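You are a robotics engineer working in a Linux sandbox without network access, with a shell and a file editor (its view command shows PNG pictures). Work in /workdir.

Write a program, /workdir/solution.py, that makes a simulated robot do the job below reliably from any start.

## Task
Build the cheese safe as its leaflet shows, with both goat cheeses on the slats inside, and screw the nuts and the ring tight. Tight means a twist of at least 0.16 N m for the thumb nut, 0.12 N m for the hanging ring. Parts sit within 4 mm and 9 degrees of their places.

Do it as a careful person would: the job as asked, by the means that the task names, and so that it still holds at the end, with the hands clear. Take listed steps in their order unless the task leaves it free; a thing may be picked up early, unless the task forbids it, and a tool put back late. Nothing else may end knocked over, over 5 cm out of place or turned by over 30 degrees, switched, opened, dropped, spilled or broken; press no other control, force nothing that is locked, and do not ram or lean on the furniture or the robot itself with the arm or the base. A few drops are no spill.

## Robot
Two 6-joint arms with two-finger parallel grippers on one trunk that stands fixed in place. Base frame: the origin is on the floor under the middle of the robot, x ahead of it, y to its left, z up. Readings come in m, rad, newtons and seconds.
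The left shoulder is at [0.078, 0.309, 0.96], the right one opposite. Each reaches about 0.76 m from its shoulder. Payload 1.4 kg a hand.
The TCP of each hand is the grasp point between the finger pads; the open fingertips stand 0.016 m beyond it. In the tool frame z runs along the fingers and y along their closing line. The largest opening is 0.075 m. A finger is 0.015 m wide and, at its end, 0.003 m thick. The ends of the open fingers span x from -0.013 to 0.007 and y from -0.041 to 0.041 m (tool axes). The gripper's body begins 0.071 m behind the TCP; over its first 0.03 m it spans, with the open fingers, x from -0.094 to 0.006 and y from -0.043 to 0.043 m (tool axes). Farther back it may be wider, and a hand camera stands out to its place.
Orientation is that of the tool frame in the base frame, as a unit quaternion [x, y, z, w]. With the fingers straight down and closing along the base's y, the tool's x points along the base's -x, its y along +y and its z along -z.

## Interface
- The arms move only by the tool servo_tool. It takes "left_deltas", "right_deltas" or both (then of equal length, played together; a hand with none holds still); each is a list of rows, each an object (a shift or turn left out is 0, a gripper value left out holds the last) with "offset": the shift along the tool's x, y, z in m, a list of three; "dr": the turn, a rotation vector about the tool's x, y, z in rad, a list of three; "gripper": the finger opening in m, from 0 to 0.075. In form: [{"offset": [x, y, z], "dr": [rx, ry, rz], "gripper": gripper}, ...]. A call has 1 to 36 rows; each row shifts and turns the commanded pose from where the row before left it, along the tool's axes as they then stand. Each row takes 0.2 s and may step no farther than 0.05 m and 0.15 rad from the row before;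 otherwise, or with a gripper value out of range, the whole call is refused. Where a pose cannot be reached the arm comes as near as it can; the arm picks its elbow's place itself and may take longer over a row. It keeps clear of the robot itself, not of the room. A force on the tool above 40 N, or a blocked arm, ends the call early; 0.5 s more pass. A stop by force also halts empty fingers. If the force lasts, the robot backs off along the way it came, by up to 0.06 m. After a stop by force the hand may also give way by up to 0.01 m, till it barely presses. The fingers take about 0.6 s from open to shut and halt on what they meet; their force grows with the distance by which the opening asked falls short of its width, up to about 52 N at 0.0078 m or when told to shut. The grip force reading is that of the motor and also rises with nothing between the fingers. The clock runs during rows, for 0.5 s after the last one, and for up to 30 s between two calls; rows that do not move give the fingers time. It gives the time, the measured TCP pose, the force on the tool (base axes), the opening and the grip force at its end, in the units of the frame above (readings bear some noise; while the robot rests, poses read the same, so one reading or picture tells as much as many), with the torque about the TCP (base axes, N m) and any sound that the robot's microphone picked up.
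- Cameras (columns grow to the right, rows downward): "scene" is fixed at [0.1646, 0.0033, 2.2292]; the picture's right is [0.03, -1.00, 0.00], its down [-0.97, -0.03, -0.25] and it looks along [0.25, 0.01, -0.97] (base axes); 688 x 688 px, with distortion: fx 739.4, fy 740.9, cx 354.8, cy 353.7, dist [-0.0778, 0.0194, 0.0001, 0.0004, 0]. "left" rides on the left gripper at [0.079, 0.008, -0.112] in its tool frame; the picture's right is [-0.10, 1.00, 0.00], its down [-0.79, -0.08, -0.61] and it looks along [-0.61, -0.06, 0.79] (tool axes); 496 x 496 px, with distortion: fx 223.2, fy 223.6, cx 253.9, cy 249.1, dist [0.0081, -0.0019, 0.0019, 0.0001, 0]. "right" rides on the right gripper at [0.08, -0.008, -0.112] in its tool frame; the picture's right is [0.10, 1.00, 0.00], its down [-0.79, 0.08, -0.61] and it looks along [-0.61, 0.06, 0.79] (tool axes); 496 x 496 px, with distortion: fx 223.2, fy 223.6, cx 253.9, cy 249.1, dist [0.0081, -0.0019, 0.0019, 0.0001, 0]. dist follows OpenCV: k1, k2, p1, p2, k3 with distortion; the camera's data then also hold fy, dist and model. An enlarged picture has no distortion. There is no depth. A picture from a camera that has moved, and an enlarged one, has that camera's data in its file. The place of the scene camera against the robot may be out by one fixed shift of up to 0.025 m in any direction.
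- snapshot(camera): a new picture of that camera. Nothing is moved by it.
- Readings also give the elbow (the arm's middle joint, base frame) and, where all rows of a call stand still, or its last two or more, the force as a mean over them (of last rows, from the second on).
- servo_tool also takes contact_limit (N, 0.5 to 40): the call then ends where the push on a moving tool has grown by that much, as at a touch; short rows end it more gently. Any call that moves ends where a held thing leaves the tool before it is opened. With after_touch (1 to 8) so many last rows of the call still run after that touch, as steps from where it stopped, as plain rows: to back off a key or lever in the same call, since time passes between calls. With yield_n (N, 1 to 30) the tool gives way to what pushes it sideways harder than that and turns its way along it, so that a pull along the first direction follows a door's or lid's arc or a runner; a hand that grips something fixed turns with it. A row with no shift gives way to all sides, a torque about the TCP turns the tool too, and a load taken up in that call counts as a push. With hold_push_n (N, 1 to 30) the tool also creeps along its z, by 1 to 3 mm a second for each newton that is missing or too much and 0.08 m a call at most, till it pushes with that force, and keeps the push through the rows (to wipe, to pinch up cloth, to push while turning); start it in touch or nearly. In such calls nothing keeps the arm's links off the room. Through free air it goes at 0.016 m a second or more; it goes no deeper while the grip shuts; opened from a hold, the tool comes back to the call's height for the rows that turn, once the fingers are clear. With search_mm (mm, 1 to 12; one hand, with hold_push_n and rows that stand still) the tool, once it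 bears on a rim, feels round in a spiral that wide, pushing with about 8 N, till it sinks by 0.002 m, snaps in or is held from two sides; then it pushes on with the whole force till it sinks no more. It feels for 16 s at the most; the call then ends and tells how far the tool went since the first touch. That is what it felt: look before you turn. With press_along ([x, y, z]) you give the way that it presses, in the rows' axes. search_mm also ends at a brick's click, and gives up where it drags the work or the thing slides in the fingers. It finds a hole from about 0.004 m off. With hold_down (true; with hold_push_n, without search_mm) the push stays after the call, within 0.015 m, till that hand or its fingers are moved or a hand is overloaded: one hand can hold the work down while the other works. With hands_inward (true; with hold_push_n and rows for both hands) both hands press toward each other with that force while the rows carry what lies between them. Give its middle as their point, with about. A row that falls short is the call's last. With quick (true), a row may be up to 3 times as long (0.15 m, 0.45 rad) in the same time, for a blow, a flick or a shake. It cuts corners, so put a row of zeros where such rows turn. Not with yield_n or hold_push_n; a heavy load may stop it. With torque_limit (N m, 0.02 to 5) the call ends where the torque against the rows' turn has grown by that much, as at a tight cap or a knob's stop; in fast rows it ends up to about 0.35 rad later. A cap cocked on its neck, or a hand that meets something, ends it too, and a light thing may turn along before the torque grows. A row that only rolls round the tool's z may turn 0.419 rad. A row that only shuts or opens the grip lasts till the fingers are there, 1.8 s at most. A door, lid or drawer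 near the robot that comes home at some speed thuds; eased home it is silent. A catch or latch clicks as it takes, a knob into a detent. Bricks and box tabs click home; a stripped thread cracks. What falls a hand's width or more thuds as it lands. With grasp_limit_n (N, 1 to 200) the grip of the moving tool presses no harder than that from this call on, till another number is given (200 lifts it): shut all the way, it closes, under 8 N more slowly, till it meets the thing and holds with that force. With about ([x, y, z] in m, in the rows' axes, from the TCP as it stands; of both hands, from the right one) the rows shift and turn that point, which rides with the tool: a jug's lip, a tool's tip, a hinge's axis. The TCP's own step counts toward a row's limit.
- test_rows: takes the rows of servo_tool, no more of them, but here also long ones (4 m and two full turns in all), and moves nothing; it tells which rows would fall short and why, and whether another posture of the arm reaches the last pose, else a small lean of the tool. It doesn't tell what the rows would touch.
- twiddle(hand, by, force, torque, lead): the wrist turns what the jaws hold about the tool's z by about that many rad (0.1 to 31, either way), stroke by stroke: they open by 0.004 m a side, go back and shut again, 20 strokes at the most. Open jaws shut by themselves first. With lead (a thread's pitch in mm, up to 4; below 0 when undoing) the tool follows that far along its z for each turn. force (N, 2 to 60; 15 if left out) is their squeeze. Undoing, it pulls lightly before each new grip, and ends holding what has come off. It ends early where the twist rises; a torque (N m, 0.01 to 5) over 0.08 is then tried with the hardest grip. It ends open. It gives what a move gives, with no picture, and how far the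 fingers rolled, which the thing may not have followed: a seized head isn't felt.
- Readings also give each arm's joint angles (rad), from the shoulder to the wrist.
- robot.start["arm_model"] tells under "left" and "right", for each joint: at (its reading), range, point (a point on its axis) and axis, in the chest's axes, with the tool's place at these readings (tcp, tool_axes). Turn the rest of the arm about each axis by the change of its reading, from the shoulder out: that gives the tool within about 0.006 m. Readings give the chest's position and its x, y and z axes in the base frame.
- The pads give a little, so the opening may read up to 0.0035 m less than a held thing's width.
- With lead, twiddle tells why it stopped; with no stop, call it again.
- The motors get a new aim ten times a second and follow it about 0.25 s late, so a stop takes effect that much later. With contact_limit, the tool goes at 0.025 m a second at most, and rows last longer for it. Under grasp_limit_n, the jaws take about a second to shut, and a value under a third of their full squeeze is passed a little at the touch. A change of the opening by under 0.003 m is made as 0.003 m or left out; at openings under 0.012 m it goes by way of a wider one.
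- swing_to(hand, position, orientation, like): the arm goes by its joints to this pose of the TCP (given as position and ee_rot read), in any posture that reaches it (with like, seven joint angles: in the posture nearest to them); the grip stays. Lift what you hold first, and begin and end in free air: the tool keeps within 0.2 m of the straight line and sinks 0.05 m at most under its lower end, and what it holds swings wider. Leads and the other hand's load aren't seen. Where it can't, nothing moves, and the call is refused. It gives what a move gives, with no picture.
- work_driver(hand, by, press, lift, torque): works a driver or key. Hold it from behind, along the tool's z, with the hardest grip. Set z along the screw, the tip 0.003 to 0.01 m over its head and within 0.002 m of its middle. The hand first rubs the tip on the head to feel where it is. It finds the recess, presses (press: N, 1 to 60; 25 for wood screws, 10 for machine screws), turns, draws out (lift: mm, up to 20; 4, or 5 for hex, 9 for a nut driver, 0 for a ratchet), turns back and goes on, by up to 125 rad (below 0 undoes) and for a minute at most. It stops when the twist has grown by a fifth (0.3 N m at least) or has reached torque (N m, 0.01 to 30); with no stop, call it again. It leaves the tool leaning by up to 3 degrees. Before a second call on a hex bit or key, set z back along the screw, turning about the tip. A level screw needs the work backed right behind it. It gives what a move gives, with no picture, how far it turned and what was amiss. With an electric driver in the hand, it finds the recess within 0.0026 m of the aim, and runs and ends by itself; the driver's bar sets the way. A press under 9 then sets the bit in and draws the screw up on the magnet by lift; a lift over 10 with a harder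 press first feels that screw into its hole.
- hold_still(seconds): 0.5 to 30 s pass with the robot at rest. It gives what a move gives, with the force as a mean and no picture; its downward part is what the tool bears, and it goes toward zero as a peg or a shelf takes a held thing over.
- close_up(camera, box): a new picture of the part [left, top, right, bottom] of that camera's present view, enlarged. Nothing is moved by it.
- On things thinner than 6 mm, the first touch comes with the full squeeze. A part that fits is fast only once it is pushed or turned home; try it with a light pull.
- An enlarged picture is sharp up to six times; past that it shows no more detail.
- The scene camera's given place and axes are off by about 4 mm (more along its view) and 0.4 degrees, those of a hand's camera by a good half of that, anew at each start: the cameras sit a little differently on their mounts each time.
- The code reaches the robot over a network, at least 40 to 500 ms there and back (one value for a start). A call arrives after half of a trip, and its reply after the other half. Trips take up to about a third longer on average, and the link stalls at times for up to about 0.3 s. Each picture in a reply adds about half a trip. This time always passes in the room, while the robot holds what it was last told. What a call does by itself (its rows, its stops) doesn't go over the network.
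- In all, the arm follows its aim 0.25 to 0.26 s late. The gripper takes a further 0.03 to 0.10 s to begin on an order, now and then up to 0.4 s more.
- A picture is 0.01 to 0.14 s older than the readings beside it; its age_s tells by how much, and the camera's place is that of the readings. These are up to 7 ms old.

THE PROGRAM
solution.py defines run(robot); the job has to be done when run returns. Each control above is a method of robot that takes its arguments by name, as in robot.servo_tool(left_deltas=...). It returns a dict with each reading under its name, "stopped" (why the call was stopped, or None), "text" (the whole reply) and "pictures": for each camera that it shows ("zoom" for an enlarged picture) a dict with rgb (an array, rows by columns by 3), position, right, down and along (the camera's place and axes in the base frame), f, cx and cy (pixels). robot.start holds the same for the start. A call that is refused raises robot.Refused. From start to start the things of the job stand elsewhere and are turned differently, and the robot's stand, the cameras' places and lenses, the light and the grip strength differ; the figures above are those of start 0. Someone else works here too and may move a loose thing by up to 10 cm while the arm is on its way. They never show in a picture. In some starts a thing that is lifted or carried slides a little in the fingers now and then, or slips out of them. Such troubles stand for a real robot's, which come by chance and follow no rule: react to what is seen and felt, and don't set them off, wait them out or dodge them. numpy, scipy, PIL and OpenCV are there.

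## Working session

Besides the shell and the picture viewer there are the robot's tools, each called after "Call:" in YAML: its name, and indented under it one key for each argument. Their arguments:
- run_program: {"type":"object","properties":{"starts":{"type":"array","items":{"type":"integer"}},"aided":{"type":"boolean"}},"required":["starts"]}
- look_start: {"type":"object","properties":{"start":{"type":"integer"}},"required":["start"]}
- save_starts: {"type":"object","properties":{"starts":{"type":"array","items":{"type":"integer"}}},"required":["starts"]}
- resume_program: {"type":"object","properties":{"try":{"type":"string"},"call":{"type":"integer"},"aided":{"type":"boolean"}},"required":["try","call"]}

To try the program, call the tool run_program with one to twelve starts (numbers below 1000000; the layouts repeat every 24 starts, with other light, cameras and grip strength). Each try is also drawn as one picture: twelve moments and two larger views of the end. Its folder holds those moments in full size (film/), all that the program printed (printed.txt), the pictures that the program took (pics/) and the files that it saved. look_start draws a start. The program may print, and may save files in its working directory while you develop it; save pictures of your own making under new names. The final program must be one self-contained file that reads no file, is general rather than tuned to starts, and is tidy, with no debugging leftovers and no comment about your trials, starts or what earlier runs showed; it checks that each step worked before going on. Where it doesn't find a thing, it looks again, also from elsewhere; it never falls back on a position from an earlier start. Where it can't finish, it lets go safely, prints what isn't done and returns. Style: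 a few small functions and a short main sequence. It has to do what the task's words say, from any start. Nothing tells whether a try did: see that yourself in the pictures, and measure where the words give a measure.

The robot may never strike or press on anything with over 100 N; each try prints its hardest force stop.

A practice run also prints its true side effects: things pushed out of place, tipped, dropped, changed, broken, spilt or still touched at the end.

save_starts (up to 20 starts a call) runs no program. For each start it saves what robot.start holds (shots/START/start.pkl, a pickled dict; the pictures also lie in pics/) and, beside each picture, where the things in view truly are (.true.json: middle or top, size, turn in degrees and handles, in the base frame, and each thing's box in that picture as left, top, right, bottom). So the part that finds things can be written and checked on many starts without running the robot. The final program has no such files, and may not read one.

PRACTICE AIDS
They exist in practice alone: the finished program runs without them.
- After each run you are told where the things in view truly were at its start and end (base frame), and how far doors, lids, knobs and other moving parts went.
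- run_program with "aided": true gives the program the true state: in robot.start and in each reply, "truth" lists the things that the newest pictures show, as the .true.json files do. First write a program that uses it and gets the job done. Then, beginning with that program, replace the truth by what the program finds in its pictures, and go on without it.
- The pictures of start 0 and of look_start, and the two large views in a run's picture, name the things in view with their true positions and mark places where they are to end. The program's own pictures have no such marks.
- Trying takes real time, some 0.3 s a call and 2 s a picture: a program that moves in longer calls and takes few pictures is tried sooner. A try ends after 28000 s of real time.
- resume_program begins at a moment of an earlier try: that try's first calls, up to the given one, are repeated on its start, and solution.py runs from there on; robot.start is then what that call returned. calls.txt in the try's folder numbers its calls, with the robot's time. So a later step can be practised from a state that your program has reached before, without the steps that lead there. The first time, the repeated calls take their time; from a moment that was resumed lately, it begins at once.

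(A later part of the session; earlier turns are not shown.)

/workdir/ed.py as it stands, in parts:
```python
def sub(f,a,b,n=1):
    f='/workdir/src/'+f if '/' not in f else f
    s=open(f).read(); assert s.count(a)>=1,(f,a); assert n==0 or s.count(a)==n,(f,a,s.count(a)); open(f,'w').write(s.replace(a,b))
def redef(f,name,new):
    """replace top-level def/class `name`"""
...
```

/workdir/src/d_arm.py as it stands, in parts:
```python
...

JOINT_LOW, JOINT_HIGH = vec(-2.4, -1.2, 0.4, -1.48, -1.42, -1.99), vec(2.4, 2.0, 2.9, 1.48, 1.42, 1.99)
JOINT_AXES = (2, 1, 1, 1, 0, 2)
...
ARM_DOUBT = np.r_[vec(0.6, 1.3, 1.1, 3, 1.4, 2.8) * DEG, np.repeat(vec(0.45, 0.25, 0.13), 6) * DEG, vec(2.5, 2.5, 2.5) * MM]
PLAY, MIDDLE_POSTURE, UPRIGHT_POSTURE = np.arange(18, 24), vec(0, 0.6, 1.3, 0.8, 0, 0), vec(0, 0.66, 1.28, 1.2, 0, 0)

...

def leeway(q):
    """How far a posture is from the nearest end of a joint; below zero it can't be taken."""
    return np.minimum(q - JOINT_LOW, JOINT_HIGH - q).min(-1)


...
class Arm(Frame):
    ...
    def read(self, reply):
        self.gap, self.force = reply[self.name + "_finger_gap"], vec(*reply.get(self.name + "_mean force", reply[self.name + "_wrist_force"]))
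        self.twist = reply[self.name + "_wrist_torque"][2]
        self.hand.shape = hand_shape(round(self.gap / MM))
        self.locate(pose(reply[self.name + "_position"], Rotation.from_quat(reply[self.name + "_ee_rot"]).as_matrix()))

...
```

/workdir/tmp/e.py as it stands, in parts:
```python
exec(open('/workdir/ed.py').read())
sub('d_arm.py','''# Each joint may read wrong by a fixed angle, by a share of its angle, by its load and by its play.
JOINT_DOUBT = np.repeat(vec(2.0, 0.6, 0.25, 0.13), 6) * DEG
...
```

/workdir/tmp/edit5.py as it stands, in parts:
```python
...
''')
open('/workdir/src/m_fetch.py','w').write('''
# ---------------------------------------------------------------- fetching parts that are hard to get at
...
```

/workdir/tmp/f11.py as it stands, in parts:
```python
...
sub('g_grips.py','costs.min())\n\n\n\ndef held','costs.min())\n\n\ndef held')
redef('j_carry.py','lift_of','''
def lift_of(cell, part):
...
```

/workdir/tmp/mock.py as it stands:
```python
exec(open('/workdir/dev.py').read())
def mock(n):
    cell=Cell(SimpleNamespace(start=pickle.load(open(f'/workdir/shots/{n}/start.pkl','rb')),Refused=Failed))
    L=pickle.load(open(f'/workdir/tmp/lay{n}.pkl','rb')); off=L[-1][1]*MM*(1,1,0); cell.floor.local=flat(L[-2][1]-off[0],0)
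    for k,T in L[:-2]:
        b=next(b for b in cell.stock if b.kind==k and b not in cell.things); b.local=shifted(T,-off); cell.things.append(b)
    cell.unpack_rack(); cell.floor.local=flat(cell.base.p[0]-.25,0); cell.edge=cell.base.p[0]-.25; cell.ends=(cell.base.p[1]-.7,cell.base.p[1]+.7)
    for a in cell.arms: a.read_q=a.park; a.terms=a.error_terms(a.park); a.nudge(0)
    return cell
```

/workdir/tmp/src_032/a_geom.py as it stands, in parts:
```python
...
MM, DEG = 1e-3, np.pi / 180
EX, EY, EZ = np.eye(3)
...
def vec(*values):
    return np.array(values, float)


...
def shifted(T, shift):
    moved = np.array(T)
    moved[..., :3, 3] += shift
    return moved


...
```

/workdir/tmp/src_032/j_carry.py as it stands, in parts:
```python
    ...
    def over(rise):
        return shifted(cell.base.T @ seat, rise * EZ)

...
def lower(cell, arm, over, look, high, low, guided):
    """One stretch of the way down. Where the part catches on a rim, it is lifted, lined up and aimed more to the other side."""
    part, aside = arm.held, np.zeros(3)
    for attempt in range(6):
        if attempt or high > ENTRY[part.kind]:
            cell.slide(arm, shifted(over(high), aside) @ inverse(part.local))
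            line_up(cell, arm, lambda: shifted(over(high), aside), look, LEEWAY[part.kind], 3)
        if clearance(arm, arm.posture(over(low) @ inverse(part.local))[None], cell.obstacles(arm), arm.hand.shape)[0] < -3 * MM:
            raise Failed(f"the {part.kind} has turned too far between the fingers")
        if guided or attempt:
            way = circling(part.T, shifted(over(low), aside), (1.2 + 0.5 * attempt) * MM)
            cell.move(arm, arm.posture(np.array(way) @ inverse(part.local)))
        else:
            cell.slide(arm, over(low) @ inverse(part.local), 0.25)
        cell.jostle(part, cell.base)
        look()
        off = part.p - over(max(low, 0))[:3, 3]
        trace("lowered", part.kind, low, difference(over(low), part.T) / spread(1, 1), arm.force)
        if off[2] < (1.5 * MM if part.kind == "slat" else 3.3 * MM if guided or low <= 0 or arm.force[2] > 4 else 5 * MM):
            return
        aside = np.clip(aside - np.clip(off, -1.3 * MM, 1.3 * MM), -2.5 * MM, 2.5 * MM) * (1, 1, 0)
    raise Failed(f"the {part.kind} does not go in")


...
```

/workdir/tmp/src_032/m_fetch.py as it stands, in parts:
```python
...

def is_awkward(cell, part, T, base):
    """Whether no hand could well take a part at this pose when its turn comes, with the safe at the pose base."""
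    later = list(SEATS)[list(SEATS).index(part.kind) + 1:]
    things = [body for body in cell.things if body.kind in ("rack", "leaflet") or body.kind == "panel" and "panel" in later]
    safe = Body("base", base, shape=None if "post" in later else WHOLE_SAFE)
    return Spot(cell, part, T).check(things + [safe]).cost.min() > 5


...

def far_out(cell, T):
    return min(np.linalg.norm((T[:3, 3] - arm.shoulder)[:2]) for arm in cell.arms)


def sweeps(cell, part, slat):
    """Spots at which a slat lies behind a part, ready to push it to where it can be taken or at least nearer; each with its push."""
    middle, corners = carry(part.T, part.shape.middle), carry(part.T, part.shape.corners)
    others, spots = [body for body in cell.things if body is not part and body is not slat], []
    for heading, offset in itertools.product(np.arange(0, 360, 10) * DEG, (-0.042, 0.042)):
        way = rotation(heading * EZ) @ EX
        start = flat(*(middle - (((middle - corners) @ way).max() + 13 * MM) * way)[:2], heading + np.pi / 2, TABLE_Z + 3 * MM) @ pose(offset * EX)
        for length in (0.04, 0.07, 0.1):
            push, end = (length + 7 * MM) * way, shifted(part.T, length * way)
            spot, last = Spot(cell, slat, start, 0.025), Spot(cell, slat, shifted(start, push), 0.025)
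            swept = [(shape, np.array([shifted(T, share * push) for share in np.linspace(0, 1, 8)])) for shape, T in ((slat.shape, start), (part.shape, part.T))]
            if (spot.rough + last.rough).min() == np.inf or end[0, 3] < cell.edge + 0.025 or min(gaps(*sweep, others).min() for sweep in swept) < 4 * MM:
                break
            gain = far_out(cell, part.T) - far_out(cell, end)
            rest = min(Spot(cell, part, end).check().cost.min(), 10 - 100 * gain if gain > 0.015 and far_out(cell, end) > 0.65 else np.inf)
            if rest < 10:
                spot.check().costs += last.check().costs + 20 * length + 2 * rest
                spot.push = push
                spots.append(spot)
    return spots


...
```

```bash
cd /workdir && cat tmp/plan.py; grep -n "leg\|trouble\|step" runs/032_start129*/log.txt | head -60
```

```text
exec(open('/workdir/tmp/mock.py').read())
def rr(p): return min(np.hypot(p[0]-.06,abs(p[1])-.3),9)
def land(leg):
    part=leg.part; part.local=flat(*leg.target[:2,3],yaw_of(leg.target)) if part.kind=='ring' and leg.goal is None and tilt_of(leg.target)<.6 else leg.target
def play(n,stop=None,dy=0):
    cell=mock(n); out=[]; t0=time.time()
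    goal=work_place(cell,cell.base.p[1]+dy); cell.kept_free=[Body("room", shifted(goal, 0.1 * EX), shape=KEPT_FREE)]
    out.append('base %.2f,%.2f->%.2f,%.2f miss%s'%(*cell.base.p[:2],*goal[:2,3],[b.kind for b in missing(cell)]))
    if not (cell.base.p[0] < max(goal[0, 3] + 0.008, 0.44) and np.abs(difference(cell.base.T, goal) / spread(35, 10)).max() < 1):
        while parts:=in_the_way(cell,goal):
            for part in parts:
                leg=aside_leg(cell,part,goal)
                if leg: land(leg); out.append('aside:'+part.kind[0]); break
            else: out.append('STUCK aside '+parts[0].kind); cell.things.remove(parts[0])
        try: rod_holds(cell,goal)
        except Failed: out.append('NOHOLD')
        cell.base.local=goal
    if stop=='fetch': return cell
    for part in awkward_parts(cell,cell.base.T):
        tag='fetch %s %.2f,%.2f:'%(part.kind,*part.p[:2])
        leg=aside_leg(cell,part,cell.base.T)
        if leg: land(leg); out.append(tag+'grip%.1f'%leg.cost); continue
        leg=rough_leg(cell,part) if part.kind=='post' else None
        if leg: land(leg); out.append(tag+'rough%.1f'%leg.cost); continue
        for _ in range(3):
            slats=[s for s in cell.loose('slat') if s is not part]; spots=sweeps(cell,part,slats[0]); leg=spots and first_leg(cell,slats,spots)
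            if not leg: out.append(tag+'NONE(%d)'%len(spots)); break
            if leg.goal is None: land(leg); tag+='-'; continue
            part.local=shifted(part.T,spots[leg.goal].push*.9); out.append(tag+'rake%.1f %s'%(leg.cost,(spots[leg.goal].push*1e3).round())); break
    if stop=='slat': print(n,'%.0fs'%(time.time()-t0),*out,flush=True)
    for kind in SEATS:
        if kind==stop: return cell
        s=''
        for _ in range(12):
            if not cell.loose(kind): break
            nums=open_seats(cell,kind)
            leg=first_leg(cell,cell.loose(kind),[seat_spot(cell,cell.loose(kind)[0],cell.base.T@SEATS[kind][k]) for k in nums])
            if leg is None:
                b=cell.loose(kind)[0]; s+=' [FAIL '+' '.join('%.2f,%.2f r%.2f'%(*b.p[:2],rr(b.p)) for b in cell.loose(kind))+'] '
                if stop=='fail': return cell
                b.local,b.seat=cell.base.T@SEATS[kind][nums[0]],nums[0]; continue
            land(leg)
            s+='-' if leg.goal is None else '%d'%min(leg.cost,9) if leg.cost<10 else '!'
            if leg.goal is not None: leg.part.seat=nums[leg.goal]
        out.append(kind[:2]+':'+s)
    print(n,'%.0fs'%(time.time()-t0),*out,flush=True)
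if __name__=='__main__':
    stop=os.environ.get('STOP')
    for a in sys.argv[1:]: play(int(a.split(':')[0]),stop,float((a+':0').split(':')[1]))
55:36 t85 r117 step first_survey ['slat']
56:36 t85 r117 step surveyed []
57:36 t85 r118 leg nut right False 1.5 pitch 0 0
85:50 t115 r139 step bring_base ['slat']
116:74 t158 r179 step bring_base ['slat']
117:74 t158 r179 step bring_base ['slat']
118:74 t158 r189 trouble Failed('no way to get at a nut')
162:101 t180 r249 trouble Failed('no way to get at a nut')
206:122 t180 r311 trouble Failed('no way to get at a nut')
249:143 t180 r365 leg cheese left False 0.9 pitch 0 0
267:156 t268 r379 step bring_base ['slat']
268:156 t268 r380 leg post left False 0.1 pitch 23 22
288:169 t290 r397 step bring_base ['slat']
289:169 t290 r401 leg nut right False 1.6 pitch 0 0
325:185 t328 r430 step bring_base ['slat']
346:201 t361 r462 step bring_base ['slat']
347:201 t361 r462 step bring_base ['slat']
348:201 t361 r471 leg slat right True 24.2 pitch 52 52
408:224 t413 r542 held leg slat right 2.1 False 0
455:253 t429 r621 step fetch_awkward ['slat']
456:253 t429 r632 leg slat left True 15.1 pitch 37 38
502:264 t469 r687 trouble Failed('the left arm does not reach that far')
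576:291 t519 r781 held leg slat left 2 False 0
585:298 t528 r800 leg slat left True 17.4 pitch 38 38
631:309 t545 r849 trouble Failed('the left arm does not reach that far')
699:335 t592 r934 held leg slat left 1.3 False 0
735:342 t608 r964 leg slat right True 18.8 pitch 45 45
759:358 t646 r989 held leg slat right 1.1 False 0
811:387 t662 r1047 step fetch_awkward ['slat']
812:387 t662 r1050 step fetch_awkward ['slat']
813:387 t662 r1050 step laid out [414.1  -0.3 740.4]
814:387 t662 r1052 leg slat left True 1.6 pitch 0 0
841:406 t716 r1076 step build ['slat']
842:406 t716 r1077 leg slat left True 1.7 pitch 15 15
871:428 t758 r1108 step build ['slat']
872:428 t758 r1109 leg slat left True 2.1 pitch 22 22
898:448 t801 r1146 step build ['slat']
899:448 t801 r1147 leg slat right True 2.2 pitch 22 22
926:468 t841 r1185 step build ['cheese']
927:468 t841 r1190 leg cheese left True 0.9 pitch 1 0
986:491 t915 r1275 step build ['cheese']
987:491 t915 r1278 leg cheese right True 1 pitch 0 0
1040:511 t982 r1396 step build ['post']
1041:511 t982 r1397 leg post left True 0.2 pitch 30 30
1085:546 t1040 r1449 step build ['post']
1086:546 t1040 r1449 leg post right True 0.2 pitch 30 30
1121:575 t1096 r1496 step build ['post']
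1122:575 t1096 r1497 leg post right True 0.2 pitch 22 23
1162:605 t1145 r1553 step build ['post']
1163:605 t1145 r1553 leg post right True 0.2 pitch 30 30
1205:641 t1206 r1613 step build ['panel']
1206:641 t1206 r1613 leg panel right True 0.4 pitch 45 45
1249:675 t1257 r1662 step build ['panel']
1250:675 t1257 r1662 leg panel right True 0.2 pitch 30 30
1288:707 t1311 r1715 step build ['panel']
1289:707 t1311 r1716 leg panel right True 0.3 pitch 37 37
1337:746 t1379 r1790 step build ['panel']
1338:746 t1379 r1790 leg panel right True 0.2 pitch 37 38
1369:771 t1422 r1834 step build ['roof']
1370:771 t1422 r1834 leg roof left True 0.3 pitch 37 37
```

```bash
cd /workdir && cat src/a_geom.py src/e_find.py
```

```text
"""Builds the cheese safe: slats, cheeses, posts, panels, roof, thumb nuts and hanging ring.

Every part has a small solid model. The models are fitted to the edges in the pictures, which gives
the true places of the parts and of the hands; grasps and ways are checked against the same models.
Lengths are in m, angles in rad, poses are 4 x 4 matrices in the robot's base frame.
"""
import contextlib
import functools
import itertools
from types import SimpleNamespace

import cv2
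import numpy as np
from scipy.linalg import block_diag
from scipy.ndimage import distance_transform_edt
from scipy.sparse.csgraph import dijkstra
from scipy.spatial import ConvexHull, cKDTree
from scipy.spatial.transform import Rotation

MM, DEG = 1e-3, np.pi / 180
EX, EY, EZ = np.eye(3)
TABLE_Z = 0.74
RANDOM = np.random.default_rng(1)


class Failed(Exception):
    """A step did not work."""


# ---------------------------------------------------------------- poses

def vec(*values):
    return np.array(values, float)


def unit(v):
    return v / np.maximum(np.linalg.norm(v, axis=-1, keepdims=True), 1e-12)


def wrap(angle, period=2 * np.pi):
    return (angle + period / 2) % period - period / 2


def rotation(v):
    return cv2.Rodrigues(np.array(v, float))[0]


def rotvec(R):
    return cv2.Rodrigues(np.array(R, float))[0].ravel()


def pose(p=(0, 0, 0), R=None):
    T = np.eye(4)
    T[:3, 3] = p
    if R is not None:
        T[:3, :3] = R
    return T


def turn(v, about=(0, 0, 0)):
    R = rotation(v)
    return pose(about - R @ about, R)


def flat(x, y, yaw=0.0, z=TABLE_Z):
    return pose((x, y, z), rotation(yaw * EZ))


def inverse(T):
    return np.linalg.inv(T)


def carry(T, points):
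    return np.asarray(points) @ T[:3, :3].T + T[:3, 3]


def shifted(T, shift):
    moved = np.array(T)
    moved[..., :3, 3] += shift
    return moved


def yaw_of(T):
    return np.arctan2(T[1, 0] - T[0, 1], T[0, 0] + T[1, 1])


def tilt_of(T):
    return np.arccos(np.clip(T[2, 2], -1, 1))


def difference(A, B):
    """Shift and turn from pose A to pose B, in A's axes."""
    D = inverse(A) @ B
    return np.r_[D[:3, 3], rotvec(D[:3, :3])]


def nudged(T, step):
    return T @ pose(step[:3], rotation(step[3:]))


def between(A, B, share):
    return nudged(A, share * difference(A, B))


def spread(shift_mm, turn_deg):
    return np.r_[np.ones(3) * shift_mm * MM, np.ones(3) * turn_deg * DEG]


def adjoint(T):
    """Takes a small shift and turn in T's axes to the same motion about the base frame's origin."""
    A = np.zeros((6, 6))
    A[:3, :3] = A[3:, 3:] = T[:3, :3]
    A[:3, 3:] = np.cross(T[:3, 3], T[:3, :3].T).T
    return A


# ---------------------------------------------------------------- what is known, and how well

class Frame:
    """A pose that may ride on another one. Its gain takes its entries in the filter to its own motion."""
    index, gain = None, np.eye(6)

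    def __init__(self, local, parent=None):
        self.local, self.parent = local, parent

    @property
    def T(self):
        return self.parent.T @ self.local if self.parent else self.local

    @property
    def p(self):
        return self.T[:3, 3]

    def nudge(self, step):
        self.local = nudged(self.local, step)


class Belief:
    """A Kalman filter over the cameras' mounts, the arms' errors and the places of all parts."""

    def __init__(self):
        self.frames, self.P = [], np.zeros((0, 0))

    def add(self, frame, doubt):
        frame.index = len(self.P) + np.arange(len(doubt))
        self.frames.append(frame)
        self.P = block_diag(self.P, np.diag(doubt ** 2))
        return frame

    def slope(self, frame):
        """How a frame moves with each entry of the filter."""
        S = np.zeros((6, len(self.P)))
        while frame:
            if frame.index is not None:
                S[:, frame.index] = adjoint(frame.T) @ frame.gain
            frame = frame.parent
        return S

    def nudge(self, step):
        for frame in self.frames:
            frame.nudge(step[frame.index])

    def loosen(self, frame, doubt, axes=np.eye(3)):
        """Adds doubt about a frame, given along the axes named."""
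        M = block_diag(*[frame.T[:3, :3].T @ axes] * 2) * doubt
        self.P[np.ix_(frame.index, frame.index)] += M @ M.T

    def fade(self, index, keep, doubt):
        self.P[index] *= np.reshape(keep, (-1, 1))
        self.P[:, index] *= keep
        self.P[index, index] += (1 - np.square(keep)) * doubt ** 2

    def put(self, frame, T, parent, doubt, axes=np.eye(3)):
        """Sets a frame anew and forgets what was known of it."""
        frame.local, frame.parent = inverse(parent.T) @ T if parent else T, parent
        self.fade(frame.index, 0.0, 0.0)
        self.loosen(frame, doubt, axes)

    def attach(self, frame, parent):
        """Lets a frame ride on another one from now on, and keeps what is known of it."""
        F, T = np.eye(len(self.P)), frame.T
        F[frame.index] = adjoint(inverse(T)) @ (self.slope(frame) - self.slope(parent))
        frame.local, frame.parent = inverse(parent.T) @ T if parent else T, parent
        self.P = F @ self.P @ F.T

    def relabel(self, frame, twist):
        """Turns a frame's axes; the thing itself stays as it is."""
        F = np.eye(len(self.P))
        F[np.ix_(frame.index, frame.index)] = adjoint(inverse(twist))
        frame.local, self.P = frame.local @ twist, F @ self.P @ F.T

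    def doubt(self, frame, other, at):
        """The doubt about one frame against another, in the axes of the pose at."""
        S = adjoint(inverse(at)) @ (self.slope(frame) - self.slope(other))
        return np.sqrt(np.abs(np.diag(S @ self.P @ S.T)))

    def state(self):
        return self.P.copy(), [dict(vars(frame)) for frame in self.frames]

    def restore(self, state):
        self.P = state[0].copy()
        for frame, values in zip(self.frames, state[1]):
            vars(frame).update(values)


# ---------------------------------------------------------------- finding parts

def resting(kind, *turns):
    """How a part lies on the table after these turns, against a flat frame under its middle."""
    shape, T = SHAPES[kind], functools.reduce(np.matmul, [turn(v) for v in turns], np.eye(4))
    return shifted(T, -np.r_[carry(T, shape.middle)[:2], carry(T, shape.corners)[:, 2].min()])


# For each kind: its colour, and its ways to lie with the turns to try (step and span, in degrees).
LOOKS = dict(
    roof=(BLUE, [(resting("roof"), 5, 90)]),
    base=(WOOD, [(resting("base"), 5, 90)]),
    rack=(WOOD, [(resting("rack"), 5, 180)]),
    leaflet=(PAPER, [(resting("leaflet", -48 * DEG * EZ), 6, 100)]),
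    post=(BLUE, [(resting("post"), 18, 360), (resting("post", np.pi / 2 * EY), 8, 180)]),
    cheese=(CREAM, [(resting("cheese"), 360, 360), (resting("cheese", np.pi / 2 * EY), 15, 180)]),
    slat=(WOOD, [(resting("slat"), 4, 180)]),
    nut=(BRASS, [(resting("nut"), 360, 360), (resting("nut", np.pi / 2 * EY), 30, 360), (resting("nut", np.pi * EY), 360, 360)]),
    ring=(DARK, [(resting("ring", -106.2 * DEG * EX), 15, 360), (resting("ring"), 20, 180)]),
    panel=(WOOD, [(resting("panel", np.pi / 2 * EX), 6, 180)]))
# Moves after which a part looks much the same.
VARIANTS = dict(base=np.array([np.eye(4), turn(np.pi / 2 * EZ)]), rack=np.array([pose((0, y, 0)) for y in (0, 0.05, -0.05)]))


def on_table(shift_mm, turn_deg):
    return spread(vec(shift_mm, shift_mm, 0.25), vec(0.2, 0.2, turn_deg))


def table_bounds(view, bodies):
    """How far ahead of the robot the table begins, and where it ends to the right and to the left."""
    def beginning(points, level):
        """The number of the column of points in which the table's colour begins; hidden points don't count."""
        pixels = view.project(points)
        shown = view.inside(pixels) & (cast(robot, view.T[:3, 3], view.rays(pixels))[2].reshape(pixels.shape[:2]) < 0)
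        columns = zip(view.colours(view.sample(pixels))[..., TABLE].T, shown.T)
        share = np.array([np.percentile(like[seen], 65) if seen.sum() > 5 else -1 for like, seen in columns])
        return np.cumsum(np.where(share < 0, -0.01, share - level * np.percentile(share, 85))).argmin()

    def grid(xs, ys):
        return np.stack(np.meshgrid(xs, ys, TABLE_Z), -1)[:, :, 0]

    robot, xs, ys = [body for body in bodies if body.kind == "robot"], np.arange(0.1, 0.6, MM), np.arange(0.75, 0.3, -3 * MM)
    ends = [side * ys[beginning(grid(np.arange(0.38, 0.85, 0.01), side * ys).swapaxes(0, 1), 0.7)] for side in SIGNS]
    return xs[beginning(grid(xs, np.arange(ends[0] + 0.02, ends[1] - 0.02, 0.005)), 0.8)], *ends


def unexplained(cell, view, colour):
    """For each pixel: how much it has this colour without a known body being the reason, and whether one covers it."""
    bodies = cell.bodies()
    _, _, colours, owners = render(view, bodies, 2)
    opaque = np.array([body.kind in ("robot", "leaflet") for body in bodies] + [False])[owners]
    reason = opaque | (owners >= 0) & ((colours == colour) | (colours == OTHER))

    def grown(mask, by):
        return cv2.dilate(cv2.resize(mask.astype(np.uint8), (view.size,) * 2), np.ones((by, by))) > 0

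    return view.like[..., colour].astype(np.float32) * ~grown(reason, 3), grown(owners >= 0, 1)


def template(view, shape, T, colour):
    """Pixel offsets on a shape and just round it, from the pixel of its middle."""
    centre, corners = view.project(carry(T, shape.middle)), view.project(carry(T, shape.corners))
    step = max(np.sqrt(np.prod(np.ptp(corners, axis=0))) / 28, 1.0)
    grid = np.stack(np.meshgrid(*[np.arange(a - 3 * step, b + 3 * step, step) for a, b in zip(corners.min(0), corners.max(0))]), -1)
    depth, colours = shape.cast(carry(inverse(T), view.T[:3, 3]), view.rays(grid) @ T[:3, :3])
    on = (np.isfinite(depth) & (colours == colour)).reshape(grid.shape[:2])
    around = (cv2.dilate(on.astype(np.uint8), np.ones((5, 5))) > 0) & ~np.isfinite(depth).reshape(on.shape)
    return [np.round(grid[mask] - centre).astype(int) for mask in (on, around)]


def proposals(cell, view, kind):
    """Poses at which a part of this kind would explain the picture's colours, the best first."""
    (colour, rests), shape, found = LOOKS[kind], SHAPES[kind], []
    like, covered = unexplained(cell, view, colour)
    tile = view.size // (8 if shape.reach < 0.1 else 4)
    inner, plain = np.where(covered, np.maximum(like, 0.35), like), np.uint8(like > 0.6)

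    def mean(picture, pixels):
        return cv2.remap(picture, pixels.astype(np.int16), None, cv2.INTER_NEAREST, borderMode=cv2.BORDER_REPLICATE).mean(1)

    for (rest, step, span), corner in itertools.product(rests, itertools.product(range(0, view.size, tile), repeat=2)):
        height = TABLE_Z + carry(rest, shape.middle)[2]
        spot = view.on_level(vec(*corner) + tile / 2, height)[0]
        if not (0.05 < spot[0] < 1.15 and abs(spot[1]) < 0.85):
            continue
        size = view.scale(spot) * np.sort(shape.high - shape.low)[1]
        seeds = corner + np.stack(np.meshgrid(*[np.arange(0, tile, max(int(size / 16), 2))] * 2), -1).reshape(-1, 2)
        about = seeds[:, None] + RANDOM.normal(0, size / 4, (24, 2)).astype(int)
        seeds = seeds[(mean(like, about) > 0.42) | (mean(plain, about) > 0.2)]
        for yaw in np.arange(0, span, step) * DEG if len(seeds) else ():
            on, around = template(view, shape, flat(*spot[:2], yaw) @ rest, colour)
            scores = mean(inner, seeds[:, None] + on) - mean(like, seeds[:, None] + around)
            odds = 1.0 if rest is rests[0][0] else 0.8
            found.append((scores.max() * odds, flat(*view.on_level(seeds[scores.argmax()], height)[0, :2], yaw) @ rest))
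    kept = []
    for score, T in sorted(found, key=lambda entry: -entry[0]):
        new = all(np.abs(difference(T, other) / spread(20, 40)).max() > 1 for _, other in kept)
        if score > 0.22 and len(kept) < 12 and new and cell.edge - 0.06 < T[0, 3] < 1.05:
            kept.append((score, T))
    return kept


def try_pose(cell, view, body, T, leaning):
    """Fits a body that is not known yet from one guess. Gives the merit and the filter's state, and undoes the fit."""
    belief, bodies, before, results = cell.belief, cell.bodies() + [body], cell.belief.state(), []
    belief.put(body, T, None, on_table(3 + 70 * body.shape.reach, 5) + leaning)
    belief.nudge(rough_step(belief, [view], [body], bodies, alone=True))
    for rough in body.T @ VARIANTS.get(body.kind, np.eye(4)[None]):
        belief.restore(before)
        belief.put(body, rough, None, spread(20, 3) if body.kind == "leaflet" else on_table(40, 12) + leaning)
        pairs, body.grooves = fit(belief, [view], [body], bodies, 3 * MM + 0.05 * body.shape.reach), np.zeros(4)
        if body.kind == "post" and read_grooves(belief, view, body, bodies):
            belief.loosen(body, on_table(5, 10) + leaning / 2)
            pairs = fit(belief, [view], [body], bodies, 3 * MM)
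        results.append(((merit(pairs, [view], body, bodies) or 0) * stands_free(body, body.T, cell.things), belief.state()))
    belief.restore(before)
    return best_of(results)


def best_of(results):
    return max(results, key=lambda result: result[0])


def confirm(cell, camera, body, T, least):
    """Fits a body to a close picture round a proposed pose; it stays there if edges and colours agree."""
    view = camera.zoom(carry(T, body.shape.corners * 1.15))
    score, state = try_pose(cell, view, body, T, 0)
    if 0.55 < score < 1.35:
        middle = carry(T, body.shape.middle)
        near = [other for _, other in proposals(cell, view, body.kind) if np.linalg.norm(carry(other, body.shape.middle) - middle) < 0.025]
        score, state = best_of([(score, state)] + [try_pose(cell, view, body, other, 0) for other in near[:4]])
        if 0.75 < score < 1.25:
            leaning = [try_pose(cell, view, body, other, spread((0, 0, 3), (5, 5, 0))) for other in [T] + near[:2]]
            score, state = best_of([(score, state)] + [(other - 0.15, state) for other, state in leaning])
    trace("confirm", body.kind, round(score, 2))
    if score > least:
        cell.belief.restore(state)
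    return score > least


def stands_free(body, T, others):
    """Whether a body at this pose would leave the others their room."""
    depths = [other.shape.distance(carry(inverse(other.T) @ T, body.shape.skin)) for other in others]
    return all((depth < 1.5 * MM).mean() < 0.3 and (depth < -MM).mean() < 0.15 for depth in depths)


def find(cell, view, missing, least=1.27):
    """Looks in one picture for the bodies that are missing, the plainest first; those that fit with this merit join the known ones."""
    for plain, kind in itertools.product((0.55, 0.25), LOOKS):
        wanted, refused = [body for body in missing if body.kind == kind and body not in cell.things], 0
        for score, T in proposals(cell, view, kind) if wanted else ():
            if wanted and score > plain - 2 * SHAPES[kind].reach and refused < 3 and stands_free(wanted[-1], T, cell.things):
                if confirm(cell, view.camera, wanted[-1], T, least if kind in SEATS else 1.08):
                    cell.things.append(wanted.pop())
                else:
                    refused += 1
                trace("find", kind, round(score, 2))
```

```bash
cd /workdir && cat > tmp/e1.py <<'EOF'
exec(open('/workdir/ed.py').read())
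sub('d_arm.py', 'vec(0, 0.66, 1.28, 1.2, 0, 0)', 'vec(0, 0.52, 1.69, 0.93, 0, 0)')
sub('d_arm.py', 'vec(-2.4, -1.2, 0.4, -1.48', 'vec(-2.4, -1.2, 0.42, -1.48')
redef('d_arm.py', 'leeway', '''def leeway(q):
    """How far a posture is from the nearest end of a joint; below zero it can't be taken. A stretched elbow adds little reach."""
    return np.minimum((q - JOINT_LOW) * (1, 1, 0.6, 1, 1, 1), JOINT_HIGH - q).min(-1)
''')
sub('m_fetch.py', '''def is_awkward(cell, part, T, base):
    """Whether no hand could well take a part at this pose when its turn comes, with the safe at the pose base."""
''', '''def far_out(cell, T):
    return min(np.linalg.norm((T[:3, 3] - arm.shoulder)[:2]) for arm in cell.arms)


def is_awkward(cell, part, T, base):
    """Whether no hand could well take a part at this pose when its turn comes, with the safe at the pose base."""
    T = shifted(T, 7 * MM * EX * (far_out(cell, T) > 0.6))
''')
sub('m_fetch.py', '''def far_out(cell, T):
    return min(np.linalg.norm((T[:3, 3] - arm.shoulder)[:2]) for arm in cell.arms)


def sweeps''', 'def sweeps')
EOF
python3 tmp/e1.py; cat ed.py; cat tmp/mock.py; sed -n 340,412p runs/032_start129*/log.txt | cut -c1-170; tail -60 runs/032_start129*/log.txt | grep -v look | cut -c1-170
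```

```text
def sub(f,a,b,n=1):
    f='/workdir/src/'+f if '/' not in f else f
    s=open(f).read(); assert s.count(a)>=1,(f,a); assert n==0 or s.count(a)==n,(f,a,s.count(a)); open(f,'w').write(s.replace(a,b))
def redef(f,name,new):
    """replace top-level def/class `name`"""
    import ast
    f='/workdir/src/'+f; s=open(f).read(); L=s.split('\n'); nodes=ast.parse(s).body
    for part in name.split('.'):
        node=[n for n in nodes if getattr(n,'name',None)==part][0]; nodes=node.body
    a=min([node.lineno]+[d.lineno for d in node.decorator_list])-1
    open(f,'w').write('\n'.join(L[:a]+new.strip('\n').split('\n')+L[node.end_lineno:]))
exec(open('/workdir/dev.py').read())
def mock(n):
    cell=Cell(SimpleNamespace(start=pickle.load(open(f'/workdir/shots/{n}/start.pkl','rb')),Refused=Failed))
    L=pickle.load(open(f'/workdir/tmp/lay{n}.pkl','rb')); off=L[-1][1]*MM*(1,1,0); cell.floor.local=flat(L[-2][1]-off[0],0)
    for k,T in L[:-2]:
        b=next(b for b in cell.stock if b.kind==k and b not in cell.things); b.local=shifted(T,-off); cell.things.append(b)
    cell.unpack_rack(); cell.floor.local=flat(cell.base.p[0]-.25,0); cell.edge=cell.base.p[0]-.25; cell.ends=(cell.base.p[1]-.7,cell.base.p[1]+.7)
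    for a in cell.arms: a.read_q=a.park; a.terms=a.error_terms(a.park); a.nudge(0)
    return cell
195 t353 r451 sent l10 F[ 5 -3  0] g5.3 r10 F[-2 -8  9] g5.3 
198 t353 r459 look l+r+s base 1.50
198 t353 r459 dragged [ 2.9 -2.  -0.   0.   0.1  0.7]
199 t357 r461 sent l1 F[ 1 -1 -1] g22.3 r1 F[0 0 0] g22.3 
200 t359 r462 sent l5 F[ 0  0 -2] g22.3 
201 t361 r462 sent r5 F[ 0  0 -2] g22.3 
201 t361 r462 step bring_base ['slat']
201 t361 r462 step bring_base ['slat']
201 t361 r471 leg slat right True 24.2 pitch 52 52
202 t369 r473 sent l26 F[ 0 -1 -2] g22.3 
203 t373 r474 sent r14 F[-3 -5  1] g27.2 
204 t373 r475 look r slat 1.56
204 t373 r476 look r slat 1.59
204 t373 r476 line up [-0.6 -4.1  3.1  0.5  0.   0. ]
205 t375 r477 sent r3 F[1 3 0] g27.2 
206 t375 r478 look r slat 1.60
206 t375 r478 line up [-2.1 -2.7  1.7  0.3 -0.   0.1]
207 t377 r479 sent r4 F[-2 -4  1] g27.2 
208 t377 r480 look r slat 1.46
208 t377 r482 look r slat 1.46
208 t377 r482 line up [ 0.5 -1.5  2.1  0.2  0.  -0.1]
209 t380 r482 sent r3 F[1 1 0] g27.2 
210 t380 r484 look r slat 1.29
210 t380 r485 look r slat 1.28
210 t380 r485 line up [-0.3 -0.9  1.   0.2  0.1 -0.1]
211 t382 r486 sent r2 F[0 2 1] g10.7 
212 t383 r487 sent r5 F[ 1  1 -1] g10.7 
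213 t389 r492 sent r23 F[0 0 0] g10.7 
215 t389 r494 look r+s slat 1.44 nut 1.57
215 t389 r497 look r+s slat 1.42 nut 1.56
215 t389 r499 look r+s slat 1.45 nut 1.60
215 t389 r501 look r+s slat 1.49
215 t389 r501 look r+s slat 1.47
215 t389 r503 look r+s slat 1.48
215 t389 r504 look r+s slat 0.75
215 t389 r506 look r+s slat 1.42
215 t389 r506 look r+s slat 0.69
215 t389 r508 look r+s slat 1.37
215 t389 r509 look r+s slat 0.61
215 t389 r510 look r+s slat 1.13
215 t389 r511 look r+s slat 0.50
215 t389 r512 look r+s slat 0.55
215 t389 r512 look r+s slat 0.54
215 t389 r514 look r+s slat 0.61
215 t389 r514 look r+s slat 0.57
215 t389 r515 look r+s slat 0.50
215 t389 r516 look r+s slat 0.45
215 t389 r517 look r+s slat 0.54
215 t389 r518 look r+s slat 0.53
215 t389 r519 look r+s slat 1.46
215 t389 r519 look r+s slat 1.10
215 t389 r520 look r+s slat 1.46
215 t389 r521 look r+s slat 1.13
215 t389 r522 look r+s slat 1.49
215 t389 r523 look r+s slat 0.87
215 t389 r524 look r+s slat 1.47
215 t389 r524 look r+s slat 0.93
215 t389 r524 relocated slat 1.48 1.47 1.48 0.62 1.41 0.591 1.36 0.407 1.1 0.297 0.348 0.339 0.409 0.369 0.296 0.254 0.343 0.329 1.46 1.05 1.45 1.08 1.49 0.754 1.47 0.809
215 t389 r524 line up [ 3.3  1.3 -3.8 -0.   0.6  0.5]
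216 t402 r529 sent r3 F[-7 -1  1] g10.7 
218 t402 r533 look r+s slat 1.43 nut 1.55
218 t402 r533 line up [ 1.5  0.8 -2.  -0.  -0.5  0.1]
219 t404 r534 sent r3 F[0 0 1] g10.7 
221 t404 r537 look r+s slat 1.45 nut 1.53
221 t404 r537 line up [ 0.3  0.5 -1.4  0.  -0.2  0.1]
222 t406 r538 sent r4 F[-3 -1  1] g10.7 
223 t411 r540 sent r20 F[ 6  2 -3] g10.7 
224 t413 r541 sent r4 F[ 1  0 -2] g10.7 
224 t413 r542 held leg slat right 2.1 False 0
225 t416 r543 sent r12 F[ 3  1 -2] g10.7 
227 t416 r545 look r+s slat 1.71
228 t419 r546 sent r6 F[0 0 1] g10.7 
229 t420 r547 sent r1 F[-2  0  1] g22.8 
1178 t2572 r2811 shifted nut
1179 t2572 r2819 trouble Failed('no way to get at a nut')
1182 t2572 r2832 trouble Failed('no way to get at a nut')
1185 t2572 r2843 trouble Failed('no way to get at a nut')
1188 t2572 r2855 trouble Failed('no way to get at a nut')
1191 t2572 r2866 trouble Failed('no way to get at a nut')
Traceback (most recent call last):
  File "solution.py", line 2397, in persist
    done = step(cell, *details)
  File "solution.py", line 2421, in build
    advance(cell, kind)
    ~~~~~~~^^^^^^^^^^^^
  File "solution.py", line 2345, in advance
    return fetch(cell, parts)
  File "solution.py", line 2321, in fetch
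    rake(cell, part)
    ~~~~^^^^^^^^^^^^
  File "solution.py", line 2293, in rake
    raise Failed(f"no way to get at a {part.kind}")
<run_path>.Failed: no way to get at a nut

During handling of the above exception, another exception occurred:

Traceback (most recent call last):
  File "solution.py", line 2510, in job
    for stage in stages: stage(cell)
                         ~~~~~^^^^^^
  File "solution.py", line 2521, in s_build
    def s_build(cell): persist(cell, build)
                       ~~~~~~~^^^^^^^^^^^^^
  File "solution.py", line 2400, in persist
    trace("trouble", repr(trouble))
    ~~~~~^^^^^^^^^^^^^^^^^^^^^^^^^^
  File "solution.py", line 2506, in trace
    if tag == 'trouble' and (len(DEV.troubles) > 22 or DEV.troubles[-5:] == [a[0]] * 5): raise RuntimeError('dev abort')
                                                                                         ^^^^^^^^^^^^^^^^^^^^^^^^^^^^^^^
RuntimeError: dev abort
1191 t2572 r2866 end CRASH RuntimeError('dev abort')
```

```bash
cd /workdir && export OMP_NUM_THREADS=1 OPENBLAS_NUM_THREADS=1 && (STOP=slat timeout 500 python3 tmp/plan.py 9:0.09 0 12 7 & STOP=slat timeout 500 python3 tmp/plan.py 14 20 21 11; wait) 2>&1 | tail -20; sed -n '/^594 /,+3p' runs/032_start143*/log.txt | head; grep -n "lowered\|trouble\|seated" runs/032_start142*/log.txt | sed -n 1,70p | cut -c1-150
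```

```text
14 5s base 0.57,-0.10->0.42,-0.10 miss[] aside:c aside:p aside:p
9 5s base 0.57,-0.10->0.42,-0.01 miss['nut'] aside:c aside:p aside:n aside:n fetch nut 0.77,-0.11:rake24.6 [-53.  93.   0.]
20 5s base 0.57,-0.15->0.42,-0.15 miss[] aside:c aside:n aside:n
0 7s base 0.62,-0.05->0.47,-0.05 miss[] aside:c aside:r fetch post 0.80,-0.42:rough5.2
21 9s base 0.57,-0.05->0.42,-0.05 miss[] aside:n fetch post 0.72,-0.14:rough0.6 fetch post 0.75,-0.07:rough1.3
11 3s base 0.57,-0.00->0.42,-0.00 miss[] aside:c aside:n
12 10s base 0.57,0.05->0.42,0.05 miss[] aside:c aside:n aside:n fetch nut 0.70,0.08:rake10.1 [13. 76.  0.]
7 9s base 0.57,-0.15->0.42,-0.15 miss[] aside:c aside:p aside:p aside:n fetch post 0.69,-0.56:rough0.8
594 t1208 r1862 look r+l panel 1.45 base 1.31
594 t1208 r1862 lowered panel 0.05 [-0.8  0.4  0.9  0.4  0.1  0.1] [-0.2  0.   0.9]
594 t1208 r1862 trouble Failed('the panel has turned too far between the fingers')
595 t1211 r1864 sent r6 F[ 1  0 -1] g5.3 
159:107 t190 r230 lowered slat -0.001 [0.7 0.4 1.3 0.3 0.3 0.3] [ 0.5 -0.9  0.5]
163:110 t193 r232 seated slat [ 0.8  0.4 -0.2  0.1  0.   0.4]
188:129 t228 r261 lowered slat -0.001 [ 0.2 -0.2  2.1  0.   1.7 -0.2] [-2.9  4.1  3.2]
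192:132 t232 r264 seated slat [-0.2 -0.2  0.1 -0.2  0.1 -0.1]
221:155 t269 r299 lowered slat -0.001 [ 1.6 -0.4  0.6 -0.4  0.   0.2] [ 2.3 -4.2  1.3]
225:158 t272 r302 seated slat [ 1.  -0.3  0.1 -0.2  0.2  0.2]
279:194 t346 r364 lowered slat -0.001 [-0.4  0.3  2.5  0.7 -2.4  0.1] [-1.1  0.2  4.5]
288:203 t355 r379 lowered slat -0.001 [-0.2 -0.8  0.5 -0.3  0.   0. ] [-1.9 -0.7  3.1]
292:206 t359 r381 seated slat [ 0.1 -0.7 -0.1 -0.1 -0.1 -0. ]
319:225 t403 r414 lowered cheese 0 [ 0.5  0.7  0.7  0.3  0.2 -0.1] [-1.9 -0.8  2.2]
323:228 t406 r416 seated cheese [ 0.5  0.4 -0.3 -0.1 -0.  -0.2]
378:248 t474 r566 lowered cheese 0 [-1.   0.6  0.8 -0.2 -0.6  0.1] [-0.1  0.2  0.7]
382:251 t478 r569 seated cheese [-1.6  1.2 -0.1 -0.2 -0.3  0. ]
410:274 t507 r611 lowered post 0.113 [-1.2 -0.9  0.5 -0.   0.  -0.6] [-0.9 -0.  -0.8]
413:277 t511 r620 lowered post 0.014 [-0.1  0.1  1.2 -0.1 -0.3 -0.2] [-0.1  0.1  1.2]
417:280 t516 r631 lowered post 0.004 [ 0.6  0.6 -1.2 -0.  -0.2  0.2] [ 1.9  0.1 -0.4]
420:283 t520 r639 lowered post -0.001 [ 0.7  0.   1.5 -0.2 -0.3  0.5] [-0.1 -0.3  0.8]
424:286 t524 r643 seated post [ 0.6 -0.2  0.  -0.2  0.1  0.1]
461:316 t573 r698 lowered post 0.113 [ 0.  -0.8  1.5 -0.2  0.3  0.2] [-2.7 -0.5 -0.7]
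464:319 t577 r703 lowered post 0.014 [ 0.7 -0.6  0.9 -0.1  0.   0.3] [ 0.  -0.1  1.1]
467:322 t582 r709 lowered post 0.004 [ 0.4  0.1 -0.4  0.1  0.1 -0.1] [-3.  -0.7  0.2]
470:325 t584 r713 lowered post -0.001 [ 0.7 -0.2  1.7 -0.2  0.1 -0.2] [-0.  -0.9  3.1]
474:328 t588 r716 seated post [ 0.2 -0.1  0.1 -0.   0.1 -0.4]
502:351 t620 r764 lowered post 0.113 [-0.6 -0.4 -0.9 -0.2  0.2  0.3] [-0.6 -0.2 -0. ]
506:354 t624 r774 lowered post 0.014 [ 0.2  0.2  2.2 -0.3  0.1  0.2] [-0.6 -0.3  0.7]
509:357 t632 r782 lowered post 0.004 [-0.  -0.1  0.3 -0.3 -0.1  0.2] [-1.6 -0.1 -0.3]
512:360 t634 r789 lowered post -0.001 [ 0.4 -0.2  1.4  0.1  0.2  0.1] [-1.5 -0.2  4.7]
516:363 t638 r794 seated post [ 0.8 -0.2  0.1 -0.1 -0.1 -0.1]
539:380 t676 r845 lowered post 0.113 [ 2.  -1.8  6.7  0.6  0.2  0. ] [-3.2 -2.1 10.8]
548:389 t687 r866 lowered post 0.113 [-1.2  0.1  1.2 -0.1 -0.1  0.3] [-1.5 -1.6 -1.4]
551:392 t692 r874 lowered post 0.014 [-1.1 -0.6  1.5  0.1  0.4  0.3] [ 0.2 -0.2  1.6]
554:395 t697 r882 lowered post 0.004 [-0.2 -0.6 -0.1 -0.   0.  -0.2] [-1.1 -1.  -0.7]
557:398 t700 r890 lowered post -0.001 [-0.2 -0.6  1.3 -0.   0.  -0.4] [ 0.3 -0.5  1.9]
561:401 t704 r894 seated post [-0.2 -0.3  0.1  0.2 -0.  -0.2]
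594:423 t740 r951 lowered panel 0.094 [-0.5 -0.8  0.5  0.1  0.   0.3] [-3.1  0.4 -0.7]
597:426 t743 r956 lowered panel 0.05 [-1.3  0.5  2.1  0.2  0.1  0.4] [-1.   0.1  1.1]
600:429 t746 r960 lowered panel -0.001 [-0.4  0.2  1.1  0.3 -0.4  0.8] [-1.1 -0.6  2.4]
604:432 t750 r963 seated panel [-0.2  1.  -0.1 -0.3  0.1  2.4]
635:455 t783 r1008 lowered panel 0.094 [-2.4  0.5  2.6  0.5  2.8  0.4] [-0.5 -0.3  4.2]
669:458 t788 r1082 lowered panel 0.05 [-9.9 -0.2 29.6 -0.4 18.5 -0.4] [-6.7 -1.8 21.9]
686:468 t832 r1131 trouble Failed('the panel has turned too far between the fingers')
739:492 t882 r1243 lowered panel 0.008 [-0.9  0.5 -0.8 -0.2 -0.   0.3] [ 1.6 -0.2 -1.5]
773:519 t920 r1296 lowered panel 0.094 [-0.5  0.9 -0.4  0.1  0.2  0.3] [-1.7 -1.5 -1.1]
776:522 t924 r1304 lowered panel 0.05 [ 0.4  0.3  1.   0.4 -0.  -0.2] [-0.3 -0.2  1.3]
779:525 t928 r1313 lowered panel -0.001 [ 1.9 -0.8  1.1 -0.2  0.1 -0.5] [-0.9 -0.8  2. ]
783:528 t932 r1317 seated panel [ 0.1 -0.1  0.1  0.1 -0.  -0.6]
813:551 t963 r1366 lowered panel 0.094 [ 6.6 -0.2  5.  -0.1 -1.8 -0. ] [1. 1. 2.]
826:564 t977 r1387 lowered panel 0.094 [-2.8 -0.1  4.   0.2  1.7  0.1] [1.4 0.5 3.1]
839:577 t990 r1407 lowered panel 0.094 [-0.5  0.1 -0.5 -0.1  0.1 -0.1] [-0.1 -0.2 -1.1]
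842:580 t994 r1413 lowered panel 0.05 [-1.2 -0.5  0.1 -0.3  0.5 -0.1] [-0.3 -0.   1.1]
845:583 t997 r1419 lowered panel -0.001 [-0.9 -0.2  0.9 -0.2 -0.1  0.3] [-1.3  0.1  4.2]
851:586 t1001 r1425 seated panel [ 0.   0.3 -0.   0.  -0.   2.2]
881:609 t1043 r1464 lowered panel 0.094 [-1.  -0.3 -0.7  0.   0.2  0.2] [ 1.  -0.1 -0.1]
884:612 t1047 r1470 lowered panel 0.05 [-0.7  0.4  0.9 -0.   0.2  0.2] [ 0.4 -0.8  0.9]
887:615 t1051 r1476 lowered panel -0.001 [-0.5  0.6  0.   0.7 -0.1  0.4] [-0.5 -1.1  6.3]
892:618 t1054 r1480 seated panel [ 0.   0.8 -0.  -0.  -0.   0.1]
926:646 t1103 r1528 lowered roof 0.013 [ 0.7  1.1 -2.4  0.7 -0.7  0.3] [ 1.9 -3.  -1.5]
929:649 t1105 r1534 lowered roof -0.001 [ 0.9  1.   1.7 -0.1 -0.   0. ] [-0.  -0.4  1.6]
933:652 t1109 r1538 seated roof [ 1.3  0.7  0.9 -0.1  0.2 -0. ]
981:677 t1174 r1624 lowered nut 0.005 [ 1.6  0.3  0.2  0.6 -0.7  0.3] [0.2 0.5 2.2]
989:681 t1187 r1639 seated nut [ -0.1   0.2   6.3  -0.2  -0.  159.4]
1146:780 t1462 r1927 lowered nut 0.005 [ 0.6 -0.1  1.5 -0.1  0.5 -0.1] [-4.  -1.7  0.3]
1155:785 t1480 r1945 seated nut [   0.4   -0.2    5.8   -0.     0.2 -148.9]
1326:892 t1762 r2190 lowered nut 0.005 [-0.1  0.6  1.7  0.8 -0.5  0.3] [-1.9 -0.7  5.5]
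1334:896 t1773 r2202 seated nut [  0.1   0.1   6.5  -0.1  -0.3 159.1]
1502:1005 t2037 r2422 lowered nut 0.005 [ 0.6  0.3  1.6 -0.  -0.4 -0. ] [ 0.6 -2.6  4.2]
1510:1009 t2048 r2431 seated nut [   0.2    0.4    5.7   -0.4   -0.1 -148.9]
1675:1127 t2364 r2670 lowered ring 0.005 [ 0.3 -1.3  1.9  0.6 -0.  -0.6] [-4.4  6.2  3.8]
1681:1131 t2371 r2677 seated ring [  0.8  -0.9   6.7   0.4   0.3 -52.9]
```

```bash
cd /workdir && cat > tmp/e1.py <<'EOF'
exec(open('/workdir/ed.py').read())
sub('j_carry.py', '''        off = part.p - over(max(low, 0))[:3, 3]
''', '''        off = part.p - over(max(low, 0))[:3, 3]
        off[2] += 0.05 * abs(part.T[2, 0]) * (part.kind == "panel")
''')
EOF
python3 tmp/e1.py && ./build.sh m1.py && cp -r src tmp/src_033
```

```text
built
```

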